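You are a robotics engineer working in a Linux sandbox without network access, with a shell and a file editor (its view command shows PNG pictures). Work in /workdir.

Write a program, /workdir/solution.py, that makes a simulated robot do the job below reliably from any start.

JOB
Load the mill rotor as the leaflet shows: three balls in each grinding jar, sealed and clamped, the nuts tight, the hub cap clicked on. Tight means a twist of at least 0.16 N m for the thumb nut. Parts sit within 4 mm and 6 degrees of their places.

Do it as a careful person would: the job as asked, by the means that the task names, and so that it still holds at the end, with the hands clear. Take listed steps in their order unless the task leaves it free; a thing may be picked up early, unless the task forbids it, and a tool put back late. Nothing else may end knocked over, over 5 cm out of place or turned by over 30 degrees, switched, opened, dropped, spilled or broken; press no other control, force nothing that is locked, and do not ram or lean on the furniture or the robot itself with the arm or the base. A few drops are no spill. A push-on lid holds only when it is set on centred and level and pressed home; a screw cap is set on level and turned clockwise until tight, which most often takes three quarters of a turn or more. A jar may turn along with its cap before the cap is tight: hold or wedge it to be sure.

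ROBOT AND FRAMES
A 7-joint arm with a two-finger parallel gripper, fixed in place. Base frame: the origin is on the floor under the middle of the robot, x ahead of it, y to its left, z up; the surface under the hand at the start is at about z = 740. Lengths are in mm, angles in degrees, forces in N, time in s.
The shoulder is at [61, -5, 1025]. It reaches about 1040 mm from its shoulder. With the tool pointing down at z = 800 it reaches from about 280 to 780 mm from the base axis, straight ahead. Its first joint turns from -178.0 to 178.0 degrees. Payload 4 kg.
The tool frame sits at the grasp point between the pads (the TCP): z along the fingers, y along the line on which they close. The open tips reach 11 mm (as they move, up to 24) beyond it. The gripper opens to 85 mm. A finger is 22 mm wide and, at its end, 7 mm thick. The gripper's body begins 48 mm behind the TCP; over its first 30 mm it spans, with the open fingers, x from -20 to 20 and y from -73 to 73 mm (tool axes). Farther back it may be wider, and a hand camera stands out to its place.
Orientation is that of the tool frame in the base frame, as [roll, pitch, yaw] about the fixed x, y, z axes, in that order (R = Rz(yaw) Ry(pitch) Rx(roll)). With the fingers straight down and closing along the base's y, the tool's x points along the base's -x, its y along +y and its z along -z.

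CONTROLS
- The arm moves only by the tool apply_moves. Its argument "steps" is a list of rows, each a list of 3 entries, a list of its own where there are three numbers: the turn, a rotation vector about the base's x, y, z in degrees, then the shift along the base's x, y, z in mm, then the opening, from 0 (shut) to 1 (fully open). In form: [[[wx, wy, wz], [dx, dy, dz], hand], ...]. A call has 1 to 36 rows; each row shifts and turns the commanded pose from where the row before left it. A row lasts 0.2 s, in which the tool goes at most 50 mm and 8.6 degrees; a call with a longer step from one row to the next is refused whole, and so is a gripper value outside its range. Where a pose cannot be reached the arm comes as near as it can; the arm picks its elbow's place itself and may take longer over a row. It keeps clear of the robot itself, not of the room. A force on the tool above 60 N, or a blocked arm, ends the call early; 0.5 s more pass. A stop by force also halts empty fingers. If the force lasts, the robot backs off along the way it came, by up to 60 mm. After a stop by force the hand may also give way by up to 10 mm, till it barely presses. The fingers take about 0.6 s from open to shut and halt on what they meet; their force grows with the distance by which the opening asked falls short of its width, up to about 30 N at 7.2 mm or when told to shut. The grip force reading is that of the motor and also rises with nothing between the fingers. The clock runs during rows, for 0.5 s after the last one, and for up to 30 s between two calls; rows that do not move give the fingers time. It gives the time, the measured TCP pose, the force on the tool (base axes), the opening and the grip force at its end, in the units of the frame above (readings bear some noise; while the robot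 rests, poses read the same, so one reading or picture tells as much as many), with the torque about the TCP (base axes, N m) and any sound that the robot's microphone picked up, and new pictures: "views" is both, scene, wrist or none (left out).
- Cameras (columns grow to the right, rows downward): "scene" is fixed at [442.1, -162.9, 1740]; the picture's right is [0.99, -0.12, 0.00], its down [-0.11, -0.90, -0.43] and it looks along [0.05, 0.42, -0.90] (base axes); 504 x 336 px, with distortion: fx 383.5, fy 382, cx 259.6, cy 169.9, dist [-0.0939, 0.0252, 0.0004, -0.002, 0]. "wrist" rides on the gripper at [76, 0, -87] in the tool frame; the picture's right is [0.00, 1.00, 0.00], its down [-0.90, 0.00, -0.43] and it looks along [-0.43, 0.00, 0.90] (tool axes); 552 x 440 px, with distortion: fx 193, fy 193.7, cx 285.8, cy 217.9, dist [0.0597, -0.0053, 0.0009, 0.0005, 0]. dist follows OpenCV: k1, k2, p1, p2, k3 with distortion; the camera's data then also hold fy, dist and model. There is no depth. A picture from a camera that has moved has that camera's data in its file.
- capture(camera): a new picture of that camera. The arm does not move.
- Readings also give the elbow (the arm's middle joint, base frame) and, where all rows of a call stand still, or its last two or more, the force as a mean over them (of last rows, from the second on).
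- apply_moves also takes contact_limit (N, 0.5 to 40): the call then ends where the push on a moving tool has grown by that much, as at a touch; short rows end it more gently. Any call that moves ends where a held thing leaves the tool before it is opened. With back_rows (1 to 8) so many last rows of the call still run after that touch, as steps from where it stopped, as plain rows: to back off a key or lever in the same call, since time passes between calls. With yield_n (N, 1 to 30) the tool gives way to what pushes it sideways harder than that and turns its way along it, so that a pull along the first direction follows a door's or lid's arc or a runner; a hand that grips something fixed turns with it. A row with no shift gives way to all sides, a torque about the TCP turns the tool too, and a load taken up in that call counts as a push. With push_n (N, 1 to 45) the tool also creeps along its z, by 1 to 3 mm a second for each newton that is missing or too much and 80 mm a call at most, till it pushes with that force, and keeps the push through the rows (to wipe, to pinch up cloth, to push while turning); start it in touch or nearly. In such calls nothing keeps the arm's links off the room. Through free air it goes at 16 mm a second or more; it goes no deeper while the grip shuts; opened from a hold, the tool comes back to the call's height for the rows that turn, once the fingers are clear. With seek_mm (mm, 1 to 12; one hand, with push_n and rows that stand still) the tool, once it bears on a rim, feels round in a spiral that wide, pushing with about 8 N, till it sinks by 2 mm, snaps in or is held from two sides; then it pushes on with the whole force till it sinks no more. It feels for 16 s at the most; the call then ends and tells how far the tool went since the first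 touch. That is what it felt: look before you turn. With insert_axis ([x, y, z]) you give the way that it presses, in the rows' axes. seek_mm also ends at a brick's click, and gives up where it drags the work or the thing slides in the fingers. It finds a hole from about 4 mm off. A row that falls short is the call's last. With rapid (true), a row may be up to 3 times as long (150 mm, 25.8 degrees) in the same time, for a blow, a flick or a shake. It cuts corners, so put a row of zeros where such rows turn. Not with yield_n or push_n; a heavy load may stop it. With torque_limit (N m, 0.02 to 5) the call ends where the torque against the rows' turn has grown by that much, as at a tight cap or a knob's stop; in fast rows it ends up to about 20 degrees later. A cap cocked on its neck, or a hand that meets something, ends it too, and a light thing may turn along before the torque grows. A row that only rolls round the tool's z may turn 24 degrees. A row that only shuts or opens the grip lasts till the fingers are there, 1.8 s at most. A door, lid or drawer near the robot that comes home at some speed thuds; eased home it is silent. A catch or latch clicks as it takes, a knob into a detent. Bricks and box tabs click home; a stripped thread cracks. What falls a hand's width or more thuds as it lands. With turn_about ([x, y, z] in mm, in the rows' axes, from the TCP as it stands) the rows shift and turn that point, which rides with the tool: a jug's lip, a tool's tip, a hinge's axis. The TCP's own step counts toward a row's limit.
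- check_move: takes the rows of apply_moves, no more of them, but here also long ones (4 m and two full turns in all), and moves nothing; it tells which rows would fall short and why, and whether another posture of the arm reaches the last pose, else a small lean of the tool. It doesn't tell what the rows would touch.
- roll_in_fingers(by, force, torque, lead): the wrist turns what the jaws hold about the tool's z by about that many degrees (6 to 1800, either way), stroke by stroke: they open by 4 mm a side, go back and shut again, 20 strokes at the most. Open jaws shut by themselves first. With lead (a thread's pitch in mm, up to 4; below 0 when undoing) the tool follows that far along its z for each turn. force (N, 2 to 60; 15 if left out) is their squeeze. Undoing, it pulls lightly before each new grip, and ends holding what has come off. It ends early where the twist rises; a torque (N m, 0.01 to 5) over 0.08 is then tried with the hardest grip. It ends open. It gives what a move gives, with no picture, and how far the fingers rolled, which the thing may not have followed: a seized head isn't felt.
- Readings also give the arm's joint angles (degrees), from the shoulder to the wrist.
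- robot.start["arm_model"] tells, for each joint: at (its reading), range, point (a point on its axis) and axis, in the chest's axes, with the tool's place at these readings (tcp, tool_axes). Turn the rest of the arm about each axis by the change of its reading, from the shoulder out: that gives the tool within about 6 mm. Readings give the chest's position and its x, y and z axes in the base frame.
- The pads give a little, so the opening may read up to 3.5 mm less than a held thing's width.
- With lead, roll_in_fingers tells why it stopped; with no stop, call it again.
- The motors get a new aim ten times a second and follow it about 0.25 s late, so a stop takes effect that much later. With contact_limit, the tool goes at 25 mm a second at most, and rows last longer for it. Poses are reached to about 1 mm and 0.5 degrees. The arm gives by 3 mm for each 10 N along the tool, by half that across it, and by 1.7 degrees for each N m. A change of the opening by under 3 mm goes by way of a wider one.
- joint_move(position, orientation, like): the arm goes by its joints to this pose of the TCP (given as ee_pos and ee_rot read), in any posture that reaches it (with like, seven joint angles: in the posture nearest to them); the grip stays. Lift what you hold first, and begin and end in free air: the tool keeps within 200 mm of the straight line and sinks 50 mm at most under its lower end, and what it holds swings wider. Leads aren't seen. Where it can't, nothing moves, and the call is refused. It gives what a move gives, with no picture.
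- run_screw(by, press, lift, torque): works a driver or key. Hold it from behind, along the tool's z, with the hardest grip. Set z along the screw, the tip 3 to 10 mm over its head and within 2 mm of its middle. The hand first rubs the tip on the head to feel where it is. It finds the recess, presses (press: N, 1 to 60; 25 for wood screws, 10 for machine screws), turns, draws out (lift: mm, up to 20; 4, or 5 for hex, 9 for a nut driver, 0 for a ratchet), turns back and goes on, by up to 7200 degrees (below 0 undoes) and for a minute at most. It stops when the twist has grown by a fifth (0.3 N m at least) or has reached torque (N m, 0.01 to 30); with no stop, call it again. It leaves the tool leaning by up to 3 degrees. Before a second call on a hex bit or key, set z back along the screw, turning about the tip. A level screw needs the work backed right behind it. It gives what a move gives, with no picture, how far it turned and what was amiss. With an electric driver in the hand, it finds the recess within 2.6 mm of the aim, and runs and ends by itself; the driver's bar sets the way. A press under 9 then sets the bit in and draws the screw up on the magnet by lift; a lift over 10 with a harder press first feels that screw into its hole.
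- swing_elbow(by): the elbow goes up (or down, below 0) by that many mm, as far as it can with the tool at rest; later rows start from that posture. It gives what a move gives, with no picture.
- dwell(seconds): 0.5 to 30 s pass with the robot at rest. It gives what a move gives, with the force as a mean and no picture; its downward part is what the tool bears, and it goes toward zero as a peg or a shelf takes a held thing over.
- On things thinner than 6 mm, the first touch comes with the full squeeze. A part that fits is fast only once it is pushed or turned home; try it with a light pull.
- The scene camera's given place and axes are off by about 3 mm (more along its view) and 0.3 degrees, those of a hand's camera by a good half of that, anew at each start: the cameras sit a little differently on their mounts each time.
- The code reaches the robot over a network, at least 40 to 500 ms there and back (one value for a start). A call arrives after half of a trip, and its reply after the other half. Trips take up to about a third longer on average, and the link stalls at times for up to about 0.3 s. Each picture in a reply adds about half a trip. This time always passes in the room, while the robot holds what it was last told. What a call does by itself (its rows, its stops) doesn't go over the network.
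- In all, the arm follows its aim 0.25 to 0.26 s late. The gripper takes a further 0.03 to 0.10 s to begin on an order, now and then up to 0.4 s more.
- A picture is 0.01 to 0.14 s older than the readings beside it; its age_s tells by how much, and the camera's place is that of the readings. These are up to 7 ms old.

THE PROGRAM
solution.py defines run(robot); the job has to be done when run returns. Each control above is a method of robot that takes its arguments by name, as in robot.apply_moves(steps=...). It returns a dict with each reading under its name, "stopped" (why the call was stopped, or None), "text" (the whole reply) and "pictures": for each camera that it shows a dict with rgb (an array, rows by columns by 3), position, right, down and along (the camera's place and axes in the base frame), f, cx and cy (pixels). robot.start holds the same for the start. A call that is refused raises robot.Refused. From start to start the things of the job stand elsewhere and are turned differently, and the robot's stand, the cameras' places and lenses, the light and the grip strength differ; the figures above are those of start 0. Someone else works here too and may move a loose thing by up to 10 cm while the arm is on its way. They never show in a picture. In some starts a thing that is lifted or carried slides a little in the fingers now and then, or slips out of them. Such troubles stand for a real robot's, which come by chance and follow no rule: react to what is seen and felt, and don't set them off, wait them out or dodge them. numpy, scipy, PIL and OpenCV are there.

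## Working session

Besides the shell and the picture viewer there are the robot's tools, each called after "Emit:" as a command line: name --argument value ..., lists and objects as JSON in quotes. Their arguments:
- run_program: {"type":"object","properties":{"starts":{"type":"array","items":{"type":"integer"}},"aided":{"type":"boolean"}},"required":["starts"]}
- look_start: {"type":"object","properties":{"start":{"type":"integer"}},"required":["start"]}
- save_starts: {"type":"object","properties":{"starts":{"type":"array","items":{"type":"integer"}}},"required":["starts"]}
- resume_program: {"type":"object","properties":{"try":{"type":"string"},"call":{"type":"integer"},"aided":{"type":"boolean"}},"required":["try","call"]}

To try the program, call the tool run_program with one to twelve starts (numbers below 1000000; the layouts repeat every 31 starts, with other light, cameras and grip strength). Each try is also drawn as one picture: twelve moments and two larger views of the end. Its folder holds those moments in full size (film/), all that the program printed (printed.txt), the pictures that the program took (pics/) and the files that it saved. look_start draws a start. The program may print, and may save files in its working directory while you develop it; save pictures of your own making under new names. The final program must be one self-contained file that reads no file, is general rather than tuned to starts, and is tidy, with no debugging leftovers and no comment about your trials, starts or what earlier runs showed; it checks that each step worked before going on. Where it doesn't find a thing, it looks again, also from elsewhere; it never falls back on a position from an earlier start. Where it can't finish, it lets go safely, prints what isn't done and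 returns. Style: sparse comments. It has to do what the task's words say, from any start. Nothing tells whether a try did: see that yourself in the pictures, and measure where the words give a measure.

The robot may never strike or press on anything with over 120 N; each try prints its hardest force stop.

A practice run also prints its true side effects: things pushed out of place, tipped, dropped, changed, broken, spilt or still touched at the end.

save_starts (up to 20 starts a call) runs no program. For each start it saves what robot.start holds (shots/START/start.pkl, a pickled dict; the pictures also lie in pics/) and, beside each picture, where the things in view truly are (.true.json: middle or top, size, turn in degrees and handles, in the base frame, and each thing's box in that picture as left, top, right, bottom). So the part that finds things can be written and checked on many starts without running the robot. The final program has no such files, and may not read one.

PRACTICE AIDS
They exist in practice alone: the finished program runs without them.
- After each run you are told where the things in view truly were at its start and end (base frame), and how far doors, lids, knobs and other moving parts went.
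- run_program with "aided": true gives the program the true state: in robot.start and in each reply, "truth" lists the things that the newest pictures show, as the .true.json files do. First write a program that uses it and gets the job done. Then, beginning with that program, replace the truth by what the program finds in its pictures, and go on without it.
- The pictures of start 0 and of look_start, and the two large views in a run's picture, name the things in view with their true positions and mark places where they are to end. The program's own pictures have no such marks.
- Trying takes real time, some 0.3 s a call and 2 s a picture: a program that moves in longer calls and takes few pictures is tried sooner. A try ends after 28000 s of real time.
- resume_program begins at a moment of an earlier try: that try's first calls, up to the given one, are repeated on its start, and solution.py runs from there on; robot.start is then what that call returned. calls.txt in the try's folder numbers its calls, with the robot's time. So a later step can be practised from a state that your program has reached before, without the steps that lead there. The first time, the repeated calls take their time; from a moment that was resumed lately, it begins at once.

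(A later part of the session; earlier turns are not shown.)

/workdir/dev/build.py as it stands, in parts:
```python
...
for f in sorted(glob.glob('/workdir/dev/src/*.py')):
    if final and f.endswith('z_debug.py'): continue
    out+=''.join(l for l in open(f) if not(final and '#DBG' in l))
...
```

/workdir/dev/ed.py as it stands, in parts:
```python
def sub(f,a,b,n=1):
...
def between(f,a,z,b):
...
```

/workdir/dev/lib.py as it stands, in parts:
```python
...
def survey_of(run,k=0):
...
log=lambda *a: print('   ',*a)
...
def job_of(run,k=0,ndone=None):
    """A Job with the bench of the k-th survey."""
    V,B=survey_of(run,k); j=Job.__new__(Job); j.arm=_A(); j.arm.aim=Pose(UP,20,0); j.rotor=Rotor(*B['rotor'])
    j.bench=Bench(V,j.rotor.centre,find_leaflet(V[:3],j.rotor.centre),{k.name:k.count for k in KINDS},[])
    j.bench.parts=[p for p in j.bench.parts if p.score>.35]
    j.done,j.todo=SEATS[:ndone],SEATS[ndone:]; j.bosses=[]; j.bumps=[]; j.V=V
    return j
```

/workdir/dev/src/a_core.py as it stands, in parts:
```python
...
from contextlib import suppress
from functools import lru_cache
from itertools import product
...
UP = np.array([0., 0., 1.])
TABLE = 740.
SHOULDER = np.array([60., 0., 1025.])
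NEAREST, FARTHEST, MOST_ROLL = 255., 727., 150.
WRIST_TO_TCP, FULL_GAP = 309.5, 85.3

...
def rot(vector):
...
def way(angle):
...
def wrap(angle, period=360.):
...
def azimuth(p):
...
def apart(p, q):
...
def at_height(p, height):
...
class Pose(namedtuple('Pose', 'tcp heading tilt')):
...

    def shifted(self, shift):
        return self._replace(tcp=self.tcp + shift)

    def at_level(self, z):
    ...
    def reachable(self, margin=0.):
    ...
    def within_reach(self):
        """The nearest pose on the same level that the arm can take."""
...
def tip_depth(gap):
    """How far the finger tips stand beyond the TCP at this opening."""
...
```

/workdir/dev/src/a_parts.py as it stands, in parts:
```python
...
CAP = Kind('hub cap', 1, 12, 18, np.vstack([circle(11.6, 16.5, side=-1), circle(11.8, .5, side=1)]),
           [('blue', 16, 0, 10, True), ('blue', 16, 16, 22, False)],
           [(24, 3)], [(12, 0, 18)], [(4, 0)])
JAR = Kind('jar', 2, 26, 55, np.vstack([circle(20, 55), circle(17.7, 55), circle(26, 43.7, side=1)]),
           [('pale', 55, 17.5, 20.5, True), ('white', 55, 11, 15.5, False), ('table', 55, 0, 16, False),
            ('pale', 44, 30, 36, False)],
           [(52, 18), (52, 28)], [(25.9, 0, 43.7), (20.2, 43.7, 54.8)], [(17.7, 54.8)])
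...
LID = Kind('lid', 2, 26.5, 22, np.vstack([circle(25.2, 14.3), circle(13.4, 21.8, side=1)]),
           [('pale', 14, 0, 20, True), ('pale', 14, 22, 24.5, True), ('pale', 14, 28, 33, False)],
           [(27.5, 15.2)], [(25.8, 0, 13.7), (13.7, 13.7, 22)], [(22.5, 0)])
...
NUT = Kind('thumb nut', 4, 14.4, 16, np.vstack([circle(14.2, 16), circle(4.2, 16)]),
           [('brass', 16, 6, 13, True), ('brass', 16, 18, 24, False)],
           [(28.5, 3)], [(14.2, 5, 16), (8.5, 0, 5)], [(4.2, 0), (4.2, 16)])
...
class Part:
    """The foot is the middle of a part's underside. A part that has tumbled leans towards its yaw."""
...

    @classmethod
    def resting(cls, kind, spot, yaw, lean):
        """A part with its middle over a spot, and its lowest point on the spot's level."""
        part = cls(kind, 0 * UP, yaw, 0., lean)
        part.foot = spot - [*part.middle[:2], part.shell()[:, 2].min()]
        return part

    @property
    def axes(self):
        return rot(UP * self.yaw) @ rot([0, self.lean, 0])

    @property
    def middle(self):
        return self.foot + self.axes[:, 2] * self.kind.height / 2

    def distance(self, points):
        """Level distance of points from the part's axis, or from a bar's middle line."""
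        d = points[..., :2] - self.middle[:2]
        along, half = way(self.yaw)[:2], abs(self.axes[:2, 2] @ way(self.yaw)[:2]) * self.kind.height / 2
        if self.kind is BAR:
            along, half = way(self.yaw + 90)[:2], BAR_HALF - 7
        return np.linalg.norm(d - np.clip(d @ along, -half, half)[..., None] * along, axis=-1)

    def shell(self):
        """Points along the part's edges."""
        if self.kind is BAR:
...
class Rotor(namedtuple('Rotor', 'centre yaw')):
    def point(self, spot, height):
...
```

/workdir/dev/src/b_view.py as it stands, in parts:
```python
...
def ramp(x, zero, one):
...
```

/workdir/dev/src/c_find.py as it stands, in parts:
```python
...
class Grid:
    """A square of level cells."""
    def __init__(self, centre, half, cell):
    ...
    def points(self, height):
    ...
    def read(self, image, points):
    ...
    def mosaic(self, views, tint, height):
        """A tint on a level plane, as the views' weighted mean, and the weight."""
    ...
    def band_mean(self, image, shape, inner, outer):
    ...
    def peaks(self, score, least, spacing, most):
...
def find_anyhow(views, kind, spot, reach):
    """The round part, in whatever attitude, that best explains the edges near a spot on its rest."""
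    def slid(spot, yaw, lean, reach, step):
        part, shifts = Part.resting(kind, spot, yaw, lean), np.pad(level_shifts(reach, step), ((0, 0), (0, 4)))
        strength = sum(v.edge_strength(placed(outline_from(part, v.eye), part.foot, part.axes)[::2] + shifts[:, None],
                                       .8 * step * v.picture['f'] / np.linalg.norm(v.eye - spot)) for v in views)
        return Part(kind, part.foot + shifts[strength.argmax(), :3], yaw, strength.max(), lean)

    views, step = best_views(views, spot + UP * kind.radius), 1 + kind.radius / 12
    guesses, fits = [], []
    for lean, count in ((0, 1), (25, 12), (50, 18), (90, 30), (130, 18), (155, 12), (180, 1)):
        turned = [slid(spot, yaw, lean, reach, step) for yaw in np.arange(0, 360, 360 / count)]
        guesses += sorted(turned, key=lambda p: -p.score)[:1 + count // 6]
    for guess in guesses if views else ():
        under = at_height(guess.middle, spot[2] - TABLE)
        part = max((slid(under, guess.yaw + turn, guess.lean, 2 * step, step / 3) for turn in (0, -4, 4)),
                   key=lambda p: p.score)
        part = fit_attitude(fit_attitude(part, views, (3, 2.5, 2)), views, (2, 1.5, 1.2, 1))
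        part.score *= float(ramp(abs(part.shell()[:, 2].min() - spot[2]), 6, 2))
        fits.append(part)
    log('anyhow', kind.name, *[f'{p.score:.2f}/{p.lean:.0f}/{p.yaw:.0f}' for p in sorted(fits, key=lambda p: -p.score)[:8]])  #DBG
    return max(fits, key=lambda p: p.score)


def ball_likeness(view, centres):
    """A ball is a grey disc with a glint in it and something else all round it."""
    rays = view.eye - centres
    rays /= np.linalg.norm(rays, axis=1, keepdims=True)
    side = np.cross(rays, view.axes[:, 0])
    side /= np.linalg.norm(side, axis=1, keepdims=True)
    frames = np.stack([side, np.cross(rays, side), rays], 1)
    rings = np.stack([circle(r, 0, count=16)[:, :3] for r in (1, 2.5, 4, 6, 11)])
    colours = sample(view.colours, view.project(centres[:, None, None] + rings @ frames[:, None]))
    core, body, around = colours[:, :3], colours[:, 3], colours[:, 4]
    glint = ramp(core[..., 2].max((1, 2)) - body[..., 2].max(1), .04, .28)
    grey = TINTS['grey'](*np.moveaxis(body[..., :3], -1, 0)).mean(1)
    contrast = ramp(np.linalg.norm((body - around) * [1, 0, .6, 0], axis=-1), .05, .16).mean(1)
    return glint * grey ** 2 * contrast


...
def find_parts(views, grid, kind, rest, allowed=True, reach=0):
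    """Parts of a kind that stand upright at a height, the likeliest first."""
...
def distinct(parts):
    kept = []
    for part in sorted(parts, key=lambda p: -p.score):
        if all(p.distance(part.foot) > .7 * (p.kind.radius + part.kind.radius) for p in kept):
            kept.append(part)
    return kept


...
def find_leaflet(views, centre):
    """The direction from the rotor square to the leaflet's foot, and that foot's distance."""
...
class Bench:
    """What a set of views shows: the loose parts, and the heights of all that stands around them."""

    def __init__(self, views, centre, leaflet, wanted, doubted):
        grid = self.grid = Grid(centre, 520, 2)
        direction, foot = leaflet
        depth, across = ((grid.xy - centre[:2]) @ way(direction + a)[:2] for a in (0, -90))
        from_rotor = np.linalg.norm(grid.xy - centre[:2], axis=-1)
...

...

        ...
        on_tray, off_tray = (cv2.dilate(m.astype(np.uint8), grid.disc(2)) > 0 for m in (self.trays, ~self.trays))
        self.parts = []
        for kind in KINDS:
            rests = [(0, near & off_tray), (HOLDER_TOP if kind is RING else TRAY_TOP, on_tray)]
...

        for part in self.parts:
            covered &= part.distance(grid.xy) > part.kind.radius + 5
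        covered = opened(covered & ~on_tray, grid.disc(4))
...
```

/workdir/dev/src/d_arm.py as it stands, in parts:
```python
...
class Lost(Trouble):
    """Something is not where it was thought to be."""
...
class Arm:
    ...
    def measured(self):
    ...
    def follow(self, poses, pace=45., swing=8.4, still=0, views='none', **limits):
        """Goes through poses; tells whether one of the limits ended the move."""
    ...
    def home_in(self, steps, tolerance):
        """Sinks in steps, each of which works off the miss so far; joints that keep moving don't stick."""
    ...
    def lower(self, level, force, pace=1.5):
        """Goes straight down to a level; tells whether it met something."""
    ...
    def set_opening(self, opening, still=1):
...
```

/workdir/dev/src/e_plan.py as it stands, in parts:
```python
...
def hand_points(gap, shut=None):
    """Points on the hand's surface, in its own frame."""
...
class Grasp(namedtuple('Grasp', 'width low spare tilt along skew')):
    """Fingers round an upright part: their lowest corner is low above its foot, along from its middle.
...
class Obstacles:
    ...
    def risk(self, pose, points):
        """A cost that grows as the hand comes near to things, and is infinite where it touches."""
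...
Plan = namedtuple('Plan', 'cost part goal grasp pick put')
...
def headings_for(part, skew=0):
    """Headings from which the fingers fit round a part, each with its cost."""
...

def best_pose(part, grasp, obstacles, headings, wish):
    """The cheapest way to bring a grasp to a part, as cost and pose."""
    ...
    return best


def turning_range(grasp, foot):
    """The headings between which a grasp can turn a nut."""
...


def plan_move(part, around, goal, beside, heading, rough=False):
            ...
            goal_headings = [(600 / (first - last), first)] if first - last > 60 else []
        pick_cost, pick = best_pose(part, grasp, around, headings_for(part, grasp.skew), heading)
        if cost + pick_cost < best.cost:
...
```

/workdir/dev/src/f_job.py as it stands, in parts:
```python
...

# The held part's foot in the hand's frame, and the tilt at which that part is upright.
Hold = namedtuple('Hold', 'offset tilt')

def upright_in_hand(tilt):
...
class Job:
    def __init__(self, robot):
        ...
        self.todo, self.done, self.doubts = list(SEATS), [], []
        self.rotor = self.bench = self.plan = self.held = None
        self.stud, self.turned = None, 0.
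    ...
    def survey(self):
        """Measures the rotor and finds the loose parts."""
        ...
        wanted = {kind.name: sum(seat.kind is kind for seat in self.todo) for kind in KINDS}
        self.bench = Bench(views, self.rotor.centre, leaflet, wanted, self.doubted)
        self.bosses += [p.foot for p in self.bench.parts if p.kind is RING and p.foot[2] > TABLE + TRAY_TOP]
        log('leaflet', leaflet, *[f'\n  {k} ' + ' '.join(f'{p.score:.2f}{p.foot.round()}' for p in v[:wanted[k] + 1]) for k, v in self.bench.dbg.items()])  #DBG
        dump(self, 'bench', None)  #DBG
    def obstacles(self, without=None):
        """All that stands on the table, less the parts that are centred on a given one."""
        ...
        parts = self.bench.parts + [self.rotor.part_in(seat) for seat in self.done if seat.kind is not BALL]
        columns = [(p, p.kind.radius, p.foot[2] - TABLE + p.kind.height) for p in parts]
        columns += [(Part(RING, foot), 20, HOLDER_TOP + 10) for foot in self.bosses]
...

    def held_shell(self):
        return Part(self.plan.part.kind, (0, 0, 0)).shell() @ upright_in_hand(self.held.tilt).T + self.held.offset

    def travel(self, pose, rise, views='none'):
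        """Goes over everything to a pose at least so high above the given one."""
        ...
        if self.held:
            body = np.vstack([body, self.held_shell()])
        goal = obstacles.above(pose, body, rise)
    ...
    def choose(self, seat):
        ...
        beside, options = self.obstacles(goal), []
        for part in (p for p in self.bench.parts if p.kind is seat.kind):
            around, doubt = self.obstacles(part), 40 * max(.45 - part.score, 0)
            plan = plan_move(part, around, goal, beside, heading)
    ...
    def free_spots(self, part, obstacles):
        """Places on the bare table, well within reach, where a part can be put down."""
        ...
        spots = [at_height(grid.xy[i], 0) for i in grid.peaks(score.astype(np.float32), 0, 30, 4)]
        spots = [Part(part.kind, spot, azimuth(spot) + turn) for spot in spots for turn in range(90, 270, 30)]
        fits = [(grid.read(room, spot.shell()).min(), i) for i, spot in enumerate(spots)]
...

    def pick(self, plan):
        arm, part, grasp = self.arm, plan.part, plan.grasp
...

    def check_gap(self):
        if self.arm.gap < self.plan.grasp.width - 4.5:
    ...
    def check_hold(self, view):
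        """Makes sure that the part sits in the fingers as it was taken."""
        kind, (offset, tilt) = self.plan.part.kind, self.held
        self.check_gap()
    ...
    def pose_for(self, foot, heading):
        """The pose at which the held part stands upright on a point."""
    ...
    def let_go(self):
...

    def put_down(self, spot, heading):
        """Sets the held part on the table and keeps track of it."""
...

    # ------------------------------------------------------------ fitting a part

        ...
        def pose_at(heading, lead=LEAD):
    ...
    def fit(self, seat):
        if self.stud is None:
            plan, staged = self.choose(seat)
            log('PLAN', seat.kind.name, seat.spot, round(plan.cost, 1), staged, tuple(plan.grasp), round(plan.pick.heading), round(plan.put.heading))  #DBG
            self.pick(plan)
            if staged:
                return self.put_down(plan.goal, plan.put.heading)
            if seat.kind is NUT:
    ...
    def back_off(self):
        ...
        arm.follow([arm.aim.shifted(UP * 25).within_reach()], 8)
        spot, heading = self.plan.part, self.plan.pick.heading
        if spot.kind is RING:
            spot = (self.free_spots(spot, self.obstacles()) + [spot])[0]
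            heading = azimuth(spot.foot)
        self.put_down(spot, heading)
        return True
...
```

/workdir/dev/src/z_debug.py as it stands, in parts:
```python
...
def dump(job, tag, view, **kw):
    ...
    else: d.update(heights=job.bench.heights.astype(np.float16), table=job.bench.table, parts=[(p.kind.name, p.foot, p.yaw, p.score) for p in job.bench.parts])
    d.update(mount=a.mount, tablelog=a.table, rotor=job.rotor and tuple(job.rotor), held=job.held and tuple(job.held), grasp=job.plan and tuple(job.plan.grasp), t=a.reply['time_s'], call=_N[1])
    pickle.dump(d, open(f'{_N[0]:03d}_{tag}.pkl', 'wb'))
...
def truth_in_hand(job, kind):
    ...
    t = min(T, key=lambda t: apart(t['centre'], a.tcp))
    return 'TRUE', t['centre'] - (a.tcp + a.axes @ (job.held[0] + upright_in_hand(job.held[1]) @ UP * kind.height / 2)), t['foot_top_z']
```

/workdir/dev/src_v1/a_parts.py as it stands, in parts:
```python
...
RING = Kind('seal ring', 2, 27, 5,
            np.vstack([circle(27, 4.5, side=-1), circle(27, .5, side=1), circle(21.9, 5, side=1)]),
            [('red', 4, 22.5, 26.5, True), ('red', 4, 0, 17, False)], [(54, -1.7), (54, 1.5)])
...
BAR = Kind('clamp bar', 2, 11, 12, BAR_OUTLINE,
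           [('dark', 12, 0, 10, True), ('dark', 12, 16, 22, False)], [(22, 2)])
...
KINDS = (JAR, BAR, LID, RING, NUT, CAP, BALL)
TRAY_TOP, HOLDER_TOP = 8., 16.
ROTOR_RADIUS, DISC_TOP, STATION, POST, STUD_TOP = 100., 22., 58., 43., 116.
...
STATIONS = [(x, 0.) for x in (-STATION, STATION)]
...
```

View /workdir/v/a.png

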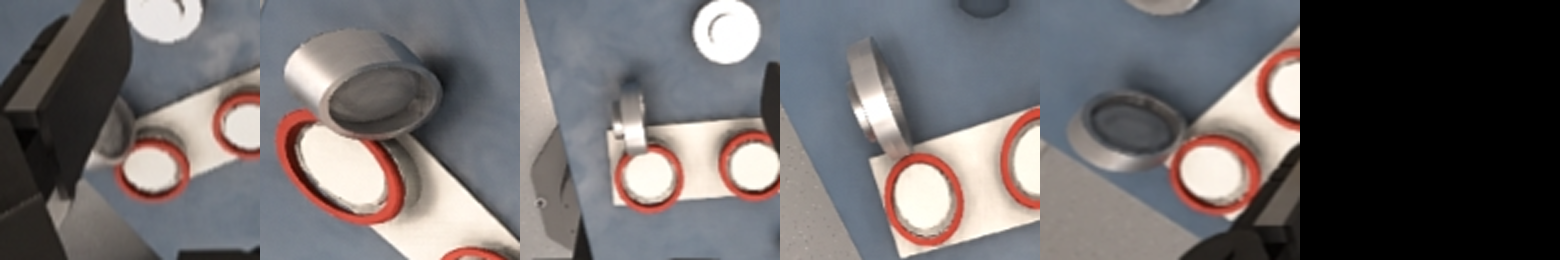

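```bash
cd /workdir/dev; python3 - <<'E'
from ed import *
sub('a_core.py','WRIST_TO_TCP, FULL_GAP = 309.5, 85.3','UPPER_ARM, FOREARM, WRIST_TO_TCP, FULL_GAP = 420.8, 314.4, 309.5, 85.3')
sub('a_core.py','''    def shifted(self, shift):''','''    @property
    def strain(self):
        """A cost for a wrist that, with the elbow up, is nearly straight, bent back or bent too far."""
        wrist, span = self.wrist, np.linalg.norm(self.wrist)
        slope = math.asin(wrist[2] / span) - math.acos((span ** 2 + FOREARM ** 2 - UPPER_ARM ** 2) / (2 * span * FOREARM))
        x, y, z = (math.cos(slope) * way(azimuth(wrist + SHOULDER)) + math.sin(slope) * UP) @ self.axes
        bend, roll = math.degrees(math.atan2(math.hypot(x, y), z)), math.degrees(math.atan2(y, x))
        twist = abs(wrap(roll - self.heading + azimuth(self.tcp)))
        return max(22 - bend, 0) / 8 + max(bend - 100, 0) / 3 + max(twist - 60, 0) / 40

    def shifted(self, shift):''')
sub('a_parts.py','''    def distance(self, points):''','''    @property
    def ground(self):
        """The point under its middle, level with its lowest point."""
        return np.r_[self.middle[:2], self.shell()[:, 2].min()]

    @property
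    def top(self):
        return self.shell()[:, 2].max()

    def distance(self, points):''')
sub('a_parts.py','part.foot = spot - [*part.middle[:2], part.shell()[:, 2].min()]','part.foot = spot - part.ground')
sub('a_parts.py',"abs(self.axes[:2, 2] @ way(self.yaw)[:2]) * self.kind.height / 2","apart(self.foot, self.middle)")
between('c_find.py','''        part.score *= float(ramp(abs(part.shell()''','def ball_likeness(','''        part.score *= float(ramp(abs(part.ground[2] - spot[2]), 6, 2))
        fits.append(part)
    log('anyhow', kind.name, spot, *[f'{p.score:.2f}/{p.lean:.0f}/{p.yaw:.0f}' for p in sorted(fits, key=lambda p: -p.score)[:6]])  #DBG
    best = max(fits, key=lambda p: p.score, default=Part(kind, spot))
    lean = 0. if best.lean < 12 else 180. if best.lean > 168 else best.lean
    part = Part.resting(kind, at_height(best.middle, spot[2] - TABLE), best.yaw, lean)
    part.score = best.score
    return part


''')
between('e_plan.py','def best_pose(','def turning_range','''def best_pose(pose_at, points, obstacles, headings, wish):
    """The cheapest of the poses at several headings, as cost and pose."""
    best = (math.inf, None)
    for cost, heading in sorted((c + abs(h - wish) / 70, h) for c, h in headings):
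        pose = pose_at(heading)
        if cost < best[0] and pose.reachable(4) and pose.shifted(40 * UP).reachable():
            cost += max(pose.strain, pose.at_level(TABLE + 180).within_reach().strain) + obstacles.risk(pose, points)
            best = min(best, (cost, pose), key=lambda b: b[0])
    return best


''')
between('e_plan.py','        pick_cost, pick = best_pose(',None,'''        pick_cost, pick = best_pose(partial(grasp.pose, part.foot), grasp.points(), around,
                                    headings_for(part, grasp.skew), heading)
        if cost + pick_cost < best.cost:
            square = grasp._replace(skew=0)
            put_cost, put = best_pose(partial(square.pose, goal.foot), square.points(), beside,
                                      goal_headings, pick.heading)
            best = min(best, Plan(cost + pick_cost + put_cost, part, goal, grasp, pick, put), key=lambda p: p.cost)
    return best


def swings_of(kind, lean):
    """Ways to take a part that leans towards the hand's heading across its axis, and to swing it about the
    fingers' line until it is upright or on its side: cost, grasp, the pose over a spot at nought, the lean there."""
    part, (radius, bottom, top) = Part.resting(kind, 0 * UP, 0, lean), kind.sections[0]
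    line = part.foot + np.arange(bottom + .5, top)[:, None] * part.axes[:, 2]
    tilts, tip, hand = range(-35, 61, 5), tip_depth(2 * radius), hand_points(2 * radius)
    for tilt, new_tilt in product(tilts, tilts):
        left, options = wrap(lean + tilt - new_tilt), []
        if abs(left) > 32 and abs(abs(left) - 90) > 3:
            continue
        cost = (abs(left) / 4 if abs(left) < 45 else 20) + (tilt / 40) ** 2 + (new_tilt / 40) ** 2
        put = Pose(0 * UP, 0, new_tilt)
        for depth, along in product(range(4, 21, 4), range(-12, 13, 4)):
            grasp = Grasp(2 * radius, max(line[:, 2].mean() - depth, 2), 0, tilt, along, 0)
            pose = grasp.pose(0 * UP, 0)
            x, _, z = ((line - pose.tcp) @ pose.axes).T
            held = ((abs(x) < 10) & (tip - 28 < z) & (z < tip - 2.5)).sum()
            shell = (part.shell() - pose.tcp) @ pose.axes @ put.axes.T
            drop = max(shell[:, 2].min() - (hand @ put.axes[2]).min() + 2.5, 0)
            if held > 5:
                options.append((cost + 30 / held + drop / 2 + depth / 20, grasp,
                                put.shifted(-np.r_[shell.mean(0)[:2], shell[:, 2].min() - drop - .1]), left))
        yield from sorted(options, key=lambda option: option[0])[:2]


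def plan_righting(part, around, spots, heading):
    """The cheapest plan to set a tumbled part on one of the spots, upright or at least easier to turn."""
    kind, ground, middle = part.kind, part.ground, azimuth(part.foot)
    sides = [(part.lean, [part.yaw]), (-part.lean, [part.yaw + 180])] if part.lean < 180 else [(180, range(0, 360, 10))]
    ways = [(cost, grasp, put, 0, left, headings) for lean, headings in sides
            for cost, grasp, put, left in swings_of(kind, lean)]
    for tilt in range(0, 41, 10) if abs(part.lean - 90) < 15 else ():
        by_ends = Grasp(kind.height, max(kind.radius - 14, 2), 0, tilt, 0, 0)
        ways += [(30 + tilt / 10, by_ends, by_ends.pose(0 * UP, 0), -side, 90, [part.yaw + side]) for side in (90, -90)]
    best = Plan(math.inf, part, None, None, None, None)
    for (cost, grasp, put, turn, left, headings), (spare, extra) in product(sorted(ways, key=lambda w: w[0]),
                                                                             ((14, 0), (7, 2))):
        if cost >= best.cost:
            break
        grasp = grasp._replace(spare=spare)
        pick_cost, pick = best_pose(partial(grasp.pose, ground), grasp.points(), around,
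                                    [(cost + extra, middle + wrap(h - middle)) for h in headings], heading)
        for spot in spots if pick_cost < best.cost else ():
            # A part that is left on its side is easiest to turn if its axis lies across the arm's way.
            put_headings = [((abs(left) > 45) * 6 * abs(math.cos(math.radians(h + turn))), azimuth(spot.foot) + h)
                            for h in range(-135, 136, 15)]
            put_cost, pose = best_pose(lambda h: Pose(spot.foot + rot(UP * h) @ put.tcp, h, put.tilt),
                                       grasp.points(), around, put_headings, pick.heading)
            if pick_cost + put_cost < best.cost:
                goal = Part.resting(kind, spot.foot, pose.heading + turn, left)
                best = Plan(pick_cost + put_cost, part, goal, grasp, pick, pose)
    return best
''')
sub('a_core.py','import lru_cache','import lru_cache, partial')
E
python3 - <<'E'
from lib import *
import re
for run in ('022_start29','022_start1'):
  for l in open(f'/workdir/runs/{run}/calls.log').read().splitlines()[13:40:4]:
    m=re.search(r'\[([^\]]*)\] \[([^\]]*)\] F .* j (\[.*\])',l); p=np.array(list(map(float,m[1].split()))); r=list(map(float,m[2].split(',')))
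    P=Pose(p,azimuth(p)+wrap(r[2]-azimuth(p)),-r[1]); print(p,round(P.heading-azimuth(p)),P.tilt,round(P.strain,1),m[3])
import time
for kind,lean in ((NUT,90),(NUT,-90),(NUT,180),(LID,90),(LID,180),(JAR,90),(JAR,180),(CAP,90),(CAP,180),(NUT,45)):
    t=time.time(); S=sorted(swings_of(kind,lean),key=lambda s:s[0]); print(kind.name,lean,len(S),round(time.time()-t,1))
    for c,g,p,l in S[:6:2]: print('   ',round(c,1),np.array(g),p.tcp,p.tilt,l)
E
```

```text
[744.  -97.4 817.3] 89 -29.9 0.0 [7, 73, 13, 29, 17, 85, 76]
[747.1 -97.2 783.4] 89 -29.9 0.0 [7, 76, 13, 29, 17, 83, 75]
[696.  -55.  884.9] 21 70.2 2.3 [-64, 88, -78, 118, -14, -38, 97]
[453.9 276.5 761.3] -51 60.1 1.7 [40, 72, -41, 116, -74, -98, 9]
[463.8 272.  820.1] 99 -29.9 0.0 [62, 44, 15, 98, 27, 47, 63]
[516.5 346.7 781.9] -82 60.0 0.0 [95, 94, 83, 73, -31, 65, -85]
[548.6 350.5 818.8] 119 -29.7 0.0 [50, 48, 0, 85, 41, 46, 76]
[583.9 472.5 853.8] -120 -35.1 0.0 [34, 58, 16, 59, -54, 65, -80]
[584.4 472.6 800.2] -119 -35.0 0.0 [34, 62, 15, 61, -56, 61, -75]
[611.8 456.1 855.4] -41 70.0 1.2 [95, 83, 70, 89, 3, 10, -88]
[682.9  51.4 768.7] -79 -34.9 0.0 [-4, 72, 18, 45, -47, 87, -49]
[630.3  51.5 774.5] 22 69.7 2.7 [-16, 67, -2, 126, 38, -78, 10]
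[779.   89.2 768.4] 140 -34.9 0.0 [41, 69, 49, 72, 148, -30, -34]
[552.2 418.9 910.7] -38 49.2 0.5 [99, 81, 98, 99, 97, -47, -176]
thumb nut 90 112 0.3
    6.3 [ 28.4   2.    0.  -30.    8.    0. ] [-14.14  -0.    24.23] 60 0.0
    7.0 [ 28.4   2.2   0.  -35.    8.    0. ] [-14.02  -0.    25.67] 55 0.0
    7.2 [ 28.4   2.2   0.  -25.    8.    0. ] [-13.08  -0.    24.74] 60 5.0
thumb nut -90 112 0.3
    7.9 [28.4  2.   0.  60.  -4.   0. ] [ 9.41 -0.   29.04] -30 0.0
    8.1 [28.4  2.   0.  60.  -4.   0. ] [ 9.41 -0.   29.04] -30 0.0
    8.4 [28.4   2.14  0.   50.   -4.    0.  ] [10.24 -0.   28.62] -35 -5.0
thumb nut 180 4 0.0
    28.9 [28.4  2.   0.  60.   4.   0. ] [15.06 -0.   28.94] -30 -90.0
    29.3 [28.4  2.   0.  55.   4.   0. ] [16.31 -0.   28.62] -35 -90.0
lid 90 112 0.4
    7.2 [ 51.6   9.8   0.  -35.    4.    0. ] [-7.48 -0.   23.63] 55 0.0
    7.5 [ 51.6  13.8   0.  -25.    4.    0. ] [-10.75  -0.    23.7 ] 60 5.0
    7.7 [ 51.6   9.8   0.  -35.    4.    0. ] [-6.39 -0.   25.71] 50 5.0
lid 180 8 0.0
    25.4 [ 51.6   3.    0.  -35.   -4.    0. ] [-15.14  -0.    29.69] 55 90.0
    25.4 [51.6  3.   0.  55.   8.   0. ] [12.7  -0.   30.84] -35 -90.0
    25.6 [51.6  3.   0.  60.   4.   0. ] [11.67 -0.   36.15] -30 -90.0
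jar 90 112 0.4
    4.7 [ 51.8   9.9   0.  -35.   -8.    0. ] [-7.44  0.   27.37] 55 0.0
    4.8 [ 51.8  13.9   0.  -30.   -8.    0. ] [-11.62   0.    26.16] 60 0.0
    5.6 [ 51.8   9.9   0.  -35.  -12.    0. ] [-8.34  0.   26.19] 50 5.0
jar 180 8 0.0
    24.2 [51.8 28.8  0.  55.   4.   0. ] [28.88  0.   34.91] -35 -90.0
    24.2 [ 51.8  28.8   0.  -35.   -4.    0. ] [-31.31   0.    29.77] 55 90.0
    24.3 [51.8 28.8  0.  60.   4.   0. ] [27.85  0.   36.22] -30 -90.0
hub cap 90 112 0.2
    7.2 [ 24   2   0 -30   8   0] [-16.6    0.    25.39] 60 0.0
    7.5 [ 24   2   0 -25   8   0] [-15.37   0.    26.36] 60 5.0
    7.6 [ 24   2   0 -35   4   0] [-16.27   0.    25.59] 55 0.0
hub cap 180 8 0.0
    26.9 [24  2  0 55  0  0] [15.99  0.   28.87] -35 -90.0
    27.0 [24  2  0 60  0  0] [14.71  0.   29.3 ] -30 -90.0
    27.2 [ 24   2   0 -30   4   0] [-19.6    0.    24.39] 60 90.0
thumb nut 45 308 0.9
    4.2 [28.4   5.93  0.   -5.    8.    0.  ] [-6.63 -0.   28.1 ] 40 0.0
    4.5 [ 28.4   2.    0.  -20.    8.    0. ] [-2.03 -0.   29.06] 25 0.0
    4.6 [ 28.4   2.    0.  -25.    8.    0. ] [-1.11 -0.   30.03] 20 0.0
```

```bash
cd /workdir/dev; python3 - <<'E'
from ed import *
sub('e_plan.py','if held > 5:','if held > 3:')
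# bench
sub('c_find.py','''    def __init__(self, views, centre, leaflet, wanted, doubted):''','''    def __init__(self, views, centre, leaflet, wanted, doubted, first=None):''')
sub('c_find.py','''the heights of all that stands around them."""''','''the heights of all that stands around them.
    Given the first such survey, it also looks for parts that have fallen since."""''')
between('c_find.py','''        self.parts = []
        for kind in KINDS:''','''        for part in self.parts:
            covered''','''        spokes = [rotor.point(at, 0) for at in STATIONS]
        on_disc = (from_rotor < ROTOR_RADIUS) & np.all([np.linalg.norm(grid.xy - p[:2], axis=-1) > 36 for p in spokes], 0)

        def keep(kind, found):
            for part in found:
                part.score *= .6 ** sum(p.kind is kind and apart(p.middle, part.middle) < 12 for p in doubted)
            others = [p for p in self.parts if p.kind is not kind]
            self.dbg = {**getattr(self, 'dbg', {}), kind.name: distinct(found)}  #DBG
            self.parts = others + [p for p in distinct(found)
                                   if p.score > .2 and p in distinct(others + [p])][:wanted[kind.name]]

        self.parts = []
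        for kind in (kind for kind in KINDS if wanted[kind.name]):
            rests = [(0, near & off_tray), (HOLDER_TOP if kind is RING else TRAY_TOP, on_tray)]
            rests += [(DISC_TOP, on_disc & (from_rotor > 20))] if first else []
            keep(kind, [p for rest, where in rests for p in find_parts(views, grid, kind, rest, where)])
        for kind in (kind for kind in KINDS if first and kind.bores and wanted[kind.name]):
            keep(kind, self.reconsider(views, kind, wanted[kind.name], first, near))

''')
sub('c_find.py','''    def __init__(self, views, centre, leaflet, wanted, doubted, first=None):
        grid''','''    def __init__(self, views, rotor, leaflet, wanted, doubted, first=None):
        centre = rotor.centre
        grid''')
open('/workdir/dev/src/c_find.py','a').write('''
    def reconsider(self, views, kind, count, first, allowed):
        """The parts of a round kind, allowing for any attitude wherever things have changed since the first survey."""
        grid, found = self.grid, []
        for part in (p for p in self.parts if p.kind is kind):
            if part.score > .3 and any(p.kind is kind and apart(p.foot, part.foot) < 2 and part.score > .8 * p.score
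                                       for p in first.at_first):
                found.append(part)
            else:
                anyhow = find_anyhow(views, kind, part.foot, 8)
                found.append(anyhow if anyhow.lean and anyhow.score > .42 else part)
        if sum(part.score > .42 for part in found) < count:
            tint = {NUT.name: 'brass', CAP.name: 'blue'}.get(kind.name)
            shares = [grid.mosaic(views, tint or 'table', height) for height in (1.5 * kind.radius, kind.height)]
            solid = np.max([(share if tint else 1 - share) * (weight > 0) for share, weight in shares], 0)
            score = grid.band_mean(solid, Part(kind, 0 * UP), 0, .6 * kind.radius) * allowed
            score *= np.where(first.grid.read(first.heights, grid.xy) > 0, .5 if tint else .25, 1)
            for part in (p for p in self.parts + found if p.score > .42):
                score *= part.distance(grid.xy) > part.kind.radius + .6 * kind.radius
            for i in grid.peaks(score.astype(np.float32), .1, kind.radius, 6):
                found += [find_anyhow(views, kind, at_height(grid.xy[i], rest), .8 * kind.radius)
                          for rest in {0, TRAY_TOP * self.trays[i]}]
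        return found
''')
sub('c_find.py','''        for part in self.parts:
            covered''','''        self.at_first = [Part(p.kind, p.foot, p.yaw, p.score) for p in self.parts]
        for part in self.parts:
            covered''')
sub('c_find.py','''        if all(p.distance(part.foot) > .7''','''        if all(p.distance(part.middle) > .7''')
# job
sub('f_job.py',"self.rotor = self.bench = self.plan = self.held = None","self.rotor = self.bench = self.first_bench = self.plan = self.held = None")
sub('f_job.py',"        self.bench = Bench(views, self.rotor.centre, leaflet, wanted, self.doubted)\n","        self.bench = Bench(views, self.rotor, leaflet, wanted, self.doubted, self.first_bench)\n        self.first_bench = self.first_bench or self.bench\n")
sub('f_job.py',"p.foot[2] - TABLE + p.kind.height) for p in parts]","p.top - TABLE) for p in parts]")
sub('f_job.py',"""{p.score:.2f}{p.foot.round()}'""","""{p.score:.2f}{p.foot.round()}{round(p.lean) or ""}'""")
sub('f_job.py','''# The held part's foot in the hand's frame, and the tilt at which that part is upright.
Hold = namedtuple('Hold', 'offset tilt')''','''# The held part's foot and edges in the hand's frame, and the tilt at which it was taken.
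Hold = namedtuple('Hold', 'offset shell tilt')''')
between('f_job.py','    def held_shell(self):','    def travel(','')
sub('f_job.py','self.held_shell()','self.held.shell',0)
sub('f_job.py','kind, (offset, tilt) = self.plan.part.kind, self.held','kind, (offset, _, tilt) = self.plan.part.kind, self.held')
sub('z_debug.py','upright_in_hand(job.held[1])','upright_in_hand(job.held.tilt)')
sub('z_debug.py','held=job.held and tuple(job.held)','held=job.held and (job.held.offset, job.held.tilt)')
between('f_job.py','    def pick(self, plan):','    def check_gap(','''    def sight(self, plan):
        """Measures an upright part again from above; gives the pose to take it in."""
        part, view, grid = plan.part, self.arm.view(), Grid(plan.part.foot, 90, 1.5)
        dump(self, 'hover', view, part=part)  #DBG
        near = np.linalg.norm(grid.xy - part.foot[:2], axis=-1) < 12
        found = find_parts([view], grid, part.kind, part.foot[2] - TABLE, near, 9.6)
        log('hover', part.kind.name, part.foot, [((p.foot - part.foot)[:2], round(float(p.score), 2)) for p in found[:1]])  #DBG
        if not found or found[0].score < .3:
            self.doubted.append(part)
            raise Lost(f'the {part.kind.name} is not where it was seen')
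        turned = wrap(found[0].yaw - part.yaw, 180)
        part.foot, part.yaw = found[0].foot, part.yaw + turned
        return plan.grasp.pose(part.foot, plan.pick.heading + turned)

    def pick(self, plan):
        arm, part, grasp = self.arm, plan.part, plan.grasp
        depth = part.top - part.ground[2] - grasp.low
        arm.opening = grasp.width + grasp.spare
        self.travel(plan.pick, depth + 35, 'none' if part.lean else 'wrist')
        pose = plan.pick if part.lean else self.sight(plan)
        arm.follow([pose.at_level(arm.aim.tcp[2]).within_reach(), pose.shifted(UP * (depth + 12))])
        arm.home_in((4, 4), 1.2)
        if arm.lower(pose.tcp[2], 6, 5) and arm.tcp[2] > pose.tcp[2] + 2:
            self.bumps += [arm.tcp + arm.axes @ [0, side * (arm.gap / 2 + 4), tip_depth(arm.gap)] for side in (-1, 1)]
            raise Lost(f'the fingers do not get round the {part.kind.name}')
        arm.set_opening(0)
        log('grip', arm.gap, grasp.width)  #DBG
        if not -4.5 < arm.gap - grasp.width < 2.5:
            raise Lost(f'the fingers did not close on the {part.kind.name}')
        part.foot = part.foot + grasp.along * (way(pose.heading - grasp.skew) - way(pose.heading))
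        part.yaw += grasp.skew
        part.foot -= arm.axes[:, 1] * ((part.middle - arm.tcp) @ arm.axes[:, 1])
        self.plan = plan
        self.held = Hold((part.foot - arm.tcp) @ arm.axes, (part.shell() - arm.tcp) @ arm.axes, arm.measured().tilt)
        self.bench.parts.remove(part)
        arm.follow([arm.aim.shifted(UP * 14)], 7)
        self.check_gap()

''')
between('f_job.py','    def put_down(self','    # ------------------------------------------------------------ fitting a part','''    def put_down(self, spot, pose):
        """Sets the held part on the table and keeps track of it."""
        arm, tumbled = self.arm, self.plan.part.lean
        pose = pose if tumbled else self.pose_for(spot.foot, pose.heading)
        self.travel(pose, 25)
        self.check_gap()
        arm.follow([pose.shifted(UP * 20)], 20)
        arm.lower(pose.tcp[2] - (1.5 if tumbled else 6), 4, 2)
        self.let_go()
        spot.score = self.plan.part.score
        self.bench.parts.append(spot)
        arm.follow([arm.aim.shifted(UP * (spot.top - spot.ground[2] + 15)).within_reach()], 20)

    # ------------------------------------------------------------ a part that has fallen over

    def inspect(self, part):
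        """Looks closely, from three sides, at how a part lies."""
        arm, views = self.arm, []
        arm.opening = FULL_GAP
        over = part.ground + UP * (max(2 * part.kind.radius, part.kind.height) + 32)
        for turn in np.array([1, 0, -1]) * math.copysign(100, arm.aim.heading - azimuth(over)):
            self.travel(Pose(over - 15 * way(azimuth(over) + turn), azimuth(over) + turn, 0), 0, 'wrist')
            views.append(arm.view())
            dump(self, 'close', views[-1], part=part)  #DBG
        found = find_anyhow(views, part.kind, part.ground, 14)
        if found.score < .36:
            self.doubted.append(part)
            raise Lost(f'the fallen {part.kind.name} is not where it was seen')
        self.bench.parts[self.bench.parts.index(part)] = found
        return found

    def stand_up(self, part):
        for _ in range(5):
            part = self.inspect(part)
            if not part.lean:
                return
            around = self.obstacles(part)
            plan = plan_righting(part, around, self.free_spots(part, around), self.arm.aim.heading)
            if plan.cost == math.inf:
                raise Lost(f'there is no way to take the fallen {part.kind.name}')
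            log('RIGHT', part.kind.name, part.middle, round(part.lean), round(part.yaw), round(plan.cost, 1), np.array(plan.grasp), round(plan.pick.heading), '->', plan.put.tcp, round(plan.put.heading), plan.put.tilt, plan.goal.lean)  #DBG
            self.pick(plan)
            self.put_down(plan.goal, plan.put)
            part = plan.goal
        raise Lost(f'the fallen {part.kind.name} does not stand up')

''')
sub('f_job.py','''        for part in (p for p in self.bench.parts if p.kind is seat.kind):
            around, doubt''','''        for part in (p for p in self.bench.parts if p.kind is seat.kind and not p.lean):
            around, doubt''')
sub('f_job.py','''        if self.stud is None:
            plan, staged''','''        if self.stud is None:
            loose = [part for part in self.bench.parts if part.kind is seat.kind]
            if loose and all(part.lean for part in loose):
                self.stand_up(loose[0])
            plan, staged''')
sub('f_job.py','return self.put_down(plan.goal, plan.put.heading)','return self.put_down(plan.goal, plan.put)')
sub('f_job.py','''        spot, heading = self.plan.part, self.plan.pick.heading
        if spot.kind is RING:
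            spot = (self.free_spots(spot, self.obstacles()) + [spot])[0]
            heading = azimuth(spot.foot)
        self.put_down(spot, heading)''','''        spot, pose = self.plan.part, self.plan.pick
        if spot.kind is RING:
            spot = (self.free_spots(spot, self.obstacles()) + [spot])[0]
            pose = pose._replace(heading=azimuth(spot.foot))
        self.put_down(spot, pose)''')
sub('f_job.py',"for spot in spots for turn in range(90, 270, 30)]","for spot in spots\n                 for turn in (range(90, 270, 30) if part.kind is BAR else (0,))]")
s=open('/workdir/dev/lib.py').read()
s=s.replace("Bench(V,j.rotor.centre,find","Bench(V,j.rotor,find")
open('/workdir/dev/lib.py','w').write(s)
E
cat > t33.py <<'E'
from lib import *
import time
def bench(run,k,first=None,less={}):
    V,B=survey_of(run,k); R=Rotor(*B['rotor']); w={x.name:x.count-less.get(x.name,0) for x in KINDS}
    return Bench(V,R,find_leaflet(V[:3],R.centre),w,[],first)
if __name__=='__main__':
  for run,k,less in [('020_start10',1,{'jar':1,'hub cap':1}),('020_start25',2,{'jar':2,'hub cap':1,'ball':6,'seal ring':2,'lid':2,'clamp bar':2,'thumb nut':3}),('022_start13',1,{}),('022_start28',1,{}),('022_start29',1,{}),('022_start5',1,{})]:
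    print('==',run); f=bench(run,0); t=time.time(); b=bench(run,k,f,less); print(round(time.time()-t))
    for kind in KINDS:
        if kind.bores: print(' ',kind.name,*[f'{p.score:.2f}{p.middle.round()}{round(p.lean) or ""}' for p in b.parts if p.kind is kind])
E
python3 t33.py | cut -c1-150
```

```text
== 020_start10
    anyhow jar [ 754.72 -125.41  740.  ] 0.44/159/-59 0.34/156/-27 0.33/177/-71 0.29/42/-170 0.28/43/-173 0.27/32/99
17
  jar 0.44[ 765. -122.  773.]159
  lid 0.76[489. 354. 751.] 0.74[393. 409. 751.]
  thumb nut 0.93[669.  71. 748.] 0.91[739.  41. 748.] 0.84[744. 112. 748.] 0.82[431. 237. 748.]
  hub cap
== 020_start25
    anyhow thumb nut [736.94  50.81 740.  ] 0.65/90/61 0.64/90/61 0.61/91/60 0.47/89/-120 0.47/89/-120 0.45/89/-120
6
  jar
  lid
  thumb nut 0.65[736.  48. 754.]90
  hub cap
== 022_start13
    anyhow jar [113.07 277.94 740.  ] 0.26/90/-89 0.25/97/45 0.22/158/128 0.21/155/172 0.21/132/142 0.21/132/142
    anyhow jar [113.07 279.94 740.  ] 0.22/132/142 0.22/158/128 0.22/153/174 0.21/111/-44 0.19/132/142 0.17/138/-159
    anyhow jar [113.07 281.94 740.  ] 0.33/97/45 0.21/155/169 0.21/157/112 0.20/153/93 0.20/132/140 0.18/136/-158
    anyhow jar [113.07 283.94 740.  ] 0.22/111/-44 0.22/98/45 0.21/158/131 0.21/154/173 0.20/153/95 0.18/134/-157
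    anyhow jar [113.07 285.94 740.  ] 0.20/153/179 0.20/153/94 0.20/158/113 0.19/133/-158 0.17/133/-156 0.11/54/-120
    anyhow jar [115.07 273.94 740.  ] 0.40/173/-164 0.32/97/45 0.30/150/-180 0.28/152/150 0.21/133/142 0.21/132/141
    anyhow lid [113.07 277.94 740.  ] 0.40/97/44 0.23/84/-136 0.22/98/46 0.18/91/57 0.17/131/41 0.17/169/168
    anyhow lid [113.07 279.94 740.  ] 0.43/83/-135 0.40/97/44 0.40/97/45 0.19/82/-135 0.14/126/55 0.13/20/-27
    anyhow lid [113.07 281.94 740.  ] 0.41/97/44 0.40/97/44 0.21/83/-135 0.17/82/-136 0.14/119/-53 0.14/125/-38
    anyhow lid [113.07 283.94 740.  ] 0.41/97/44 0.41/97/44 0.37/83/-135 0.27/69/134 0.26/69/135 0.22/105/-42
    anyhow lid [113.07 285.94 740.  ] 0.41/97/44 0.40/97/44 0.33/83/-135 0.18/82/-135 0.12/112/-40 0.12/78/141
    anyhow lid [115.07 281.94 740.  ] 0.53/97/45 0.21/95/44 0.19/83/-136 0.14/133/50 0.13/118/-52 0.13/130/-36
    anyhow thumb nut [664.39  63.62 740.  ] 0.67/178/-37 0.55/34/131 0.52/34/131 0.50/33/128 0.46/35/127 0.44/36/127
    anyhow thumb nut [581.07 -46.06 740.  ] 0.71/92/155 0.71/92/155 0.70/91/155 0.46/88/-25 0.43/84/-25 0.41/88/-25
    anyhow thumb nut [577.07 311.94 740.  ] 0.41/108/-119 0.40/108/-118 0.37/69/61 0.37/108/-134 0.36/69/44 0.36/106/-133
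    anyhow thumb nut [597.07 291.94 740.  ] 0.38/108/-133 0.36/70/43 0.36/69/32 0.34/70/49 0.34/113/-141 0.33/71/47
    anyhow thumb nut [607.07 275.94 740.  ] 0.37/66/37 0.36/66/36 0.35/67/36 0.33/113/-142 0.33/113/-142 0.32/110/-154
    anyhow thumb nut [537.07 329.94 740.  ] 0.33/106/-111 0.32/72/75 0.32/105/-104 0.29/105/-94 0.24/55/74 0.23/19/-47
    anyhow thumb nut [561.07 321.94 740.  ] 0.40/71/63 0.40/108/-119 0.35/65/49 0.34/61/47 0.33/100/-132 0.33/105/-107
44
  jar 0.48[438. 388. 767.] 0.40[120. 245. 767.]180
  lid 0.82[364. 322. 751.] 0.53[143. 254. 766.]97
  thumb nut 0.91[833.  64. 748.] 0.90[512. -38. 748.] 0.71[582. -48. 754.]92 0.67[664.  63. 748.]180
  hub cap 0.81[537.  40. 749.]
== 022_start28
    anyhow jar [439.81 480.66 740.  ] 0.57/2/-64 0.36/25/-61 0.36/153/119 0.30/29/-83 0.30/54/-90 0.29/89/117
    anyhow jar [757.64  22.22 740.  ] 0.47/151/-50 0.39/150/-88 0.36/177/29 0.31/41/159 0.30/48/162 0.30/33/110
    anyhow lid [278.5  482.73 740.  ] 0.69/178/-121 0.68/178/-117 0.66/178/-116 0.54/174/-65 0.38/84/142 0.38/84/142
    anyhow thumb nut [818.59 233.8  740.  ] 0.89/1/-61 0.88/1/-71 0.88/1/-64 0.88/1/-65 0.44/51/-148 0.44/51/-155
24
  jar 0.60[440. 481. 768.] 0.47[754.  14. 774.]151
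  lid 0.80[348. 387. 751.] 0.69[276. 484. 751.]180
  thumb nut 0.97[819. 234. 748.] 0.97[541.  89. 748.] 0.95[581.  46. 748.] 0.74[537. -34. 748.]
  hub cap 0.58[330. 283. 749.]
== 022_start29
    anyhow jar [250.57 142.02 740.  ] 0.52/159/-176 0.50/152/172 0.44/60/-180 0.41/89/-85 0.39/141/-137 0.39/90/96
    anyhow jar [250.57 144.02 740.  ] 0.57/153/-174 0.46/60/-180 0.42/89/-85 0.42/156/160 0.40/89/-85 0.40/90/96
    anyhow jar [252.57 138.02 740.  ] 0.49/155/-176 0.46/150/174 0.46/60/-180 0.42/90/95 0.39/120/0 0.39/90/96
    anyhow jar [252.57 140.02 740.  ] 0.52/153/170 0.46/60/-180 0.41/90/95 0.41/91/95 0.41/141/-136 0.41/90/96
    anyhow jar [252.57 142.02 740.  ] 0.55/153/-174 0.54/154/169 0.48/121/0 0.45/60/-180 0.44/89/-85 0.43/89/-85
    anyhow jar [252.57 144.02 740.  ] 0.58/152/-174 0.46/121/0 0.44/60/-180 0.44/155/162 0.43/89/-85 0.42/89/-85
    anyhow lid [282.57 178.02 740.  ] 0.36/95/-91 0.26/155/173 0.23/129/-76 0.23/102/-91 0.21/91/-61 0.21/90/-61
    anyhow lid [284.57 102.02 740.  ] 0.41/158/-147 0.38/104/-12 0.37/89/-85 0.36/90/121 0.34/163/-164 0.34/91/128
    anyhow lid [284.57 176.02 740.  ] 0.42/73/137 0.26/84/91 0.25/157/176 0.23/91/-89 0.22/130/-73 0.22/92/-88
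    anyhow lid [284.57 178.02 740.  ] 0.37/83/92 0.25/92/-89 0.23/23/-11 0.23/54/110 0.22/130/-74 0.22/92/-89
    anyhow lid [284.57 180.02 740.  ] 0.29/84/92 0.25/103/-89 0.25/92/-89 0.22/128/-75 0.22/23/-17 0.21/130/-75
    anyhow lid [286.57 100.02 740.  ] 0.34/163/-163 0.33/87/138 0.31/131/27 0.30/88/-90 0.29/64/165 0.29/85/-12
    anyhow thumb nut [784.74 -36.14 740.  ] 0.86/1/33 0.85/1/38 0.85/1/49 0.84/1/45 0.43/35/118 0.41/39/123
29
  jar 0.58[250. 139. 774.]152 0.57[571. 258. 767.]
  lid 0.90[516. 189. 751.] 0.41[256.  86. 755.]158
  thumb nut 0.97[785. -36. 748.] 0.94[ 724. -177.  748.] 0.89[960.  -3. 748.] 0.78[ 686. -221.  748.]
  hub cap 0.72[ 663. -151.  749.]
== 022_start5
    anyhow lid [839.42 -47.72 740.  ] 0.81/179/139 0.77/179/27 0.46/168/-8 0.31/134/-7 0.28/46/160 0.28/94/36
    anyhow thumb nut [687.47 -38.98 740.  ] 0.64/90/157 0.64/90/157 0.63/90/157 0.47/83/-26 0.46/83/-26 0.46/83/-26
21
  jar 0.63[728.  39. 767.] 0.46[559. 124. 768.]
  lid 0.81[835. -48. 751.]180 0.75[776. -63. 751.]
  thumb nut 0.95[ 313. -223.  748.] 0.94[ 353. -265.  748.] 0.93[ 464. -456.  748.] 0.64[691. -41. 754.]90
  hub cap 0.73[ 357. -175.  749.]
```

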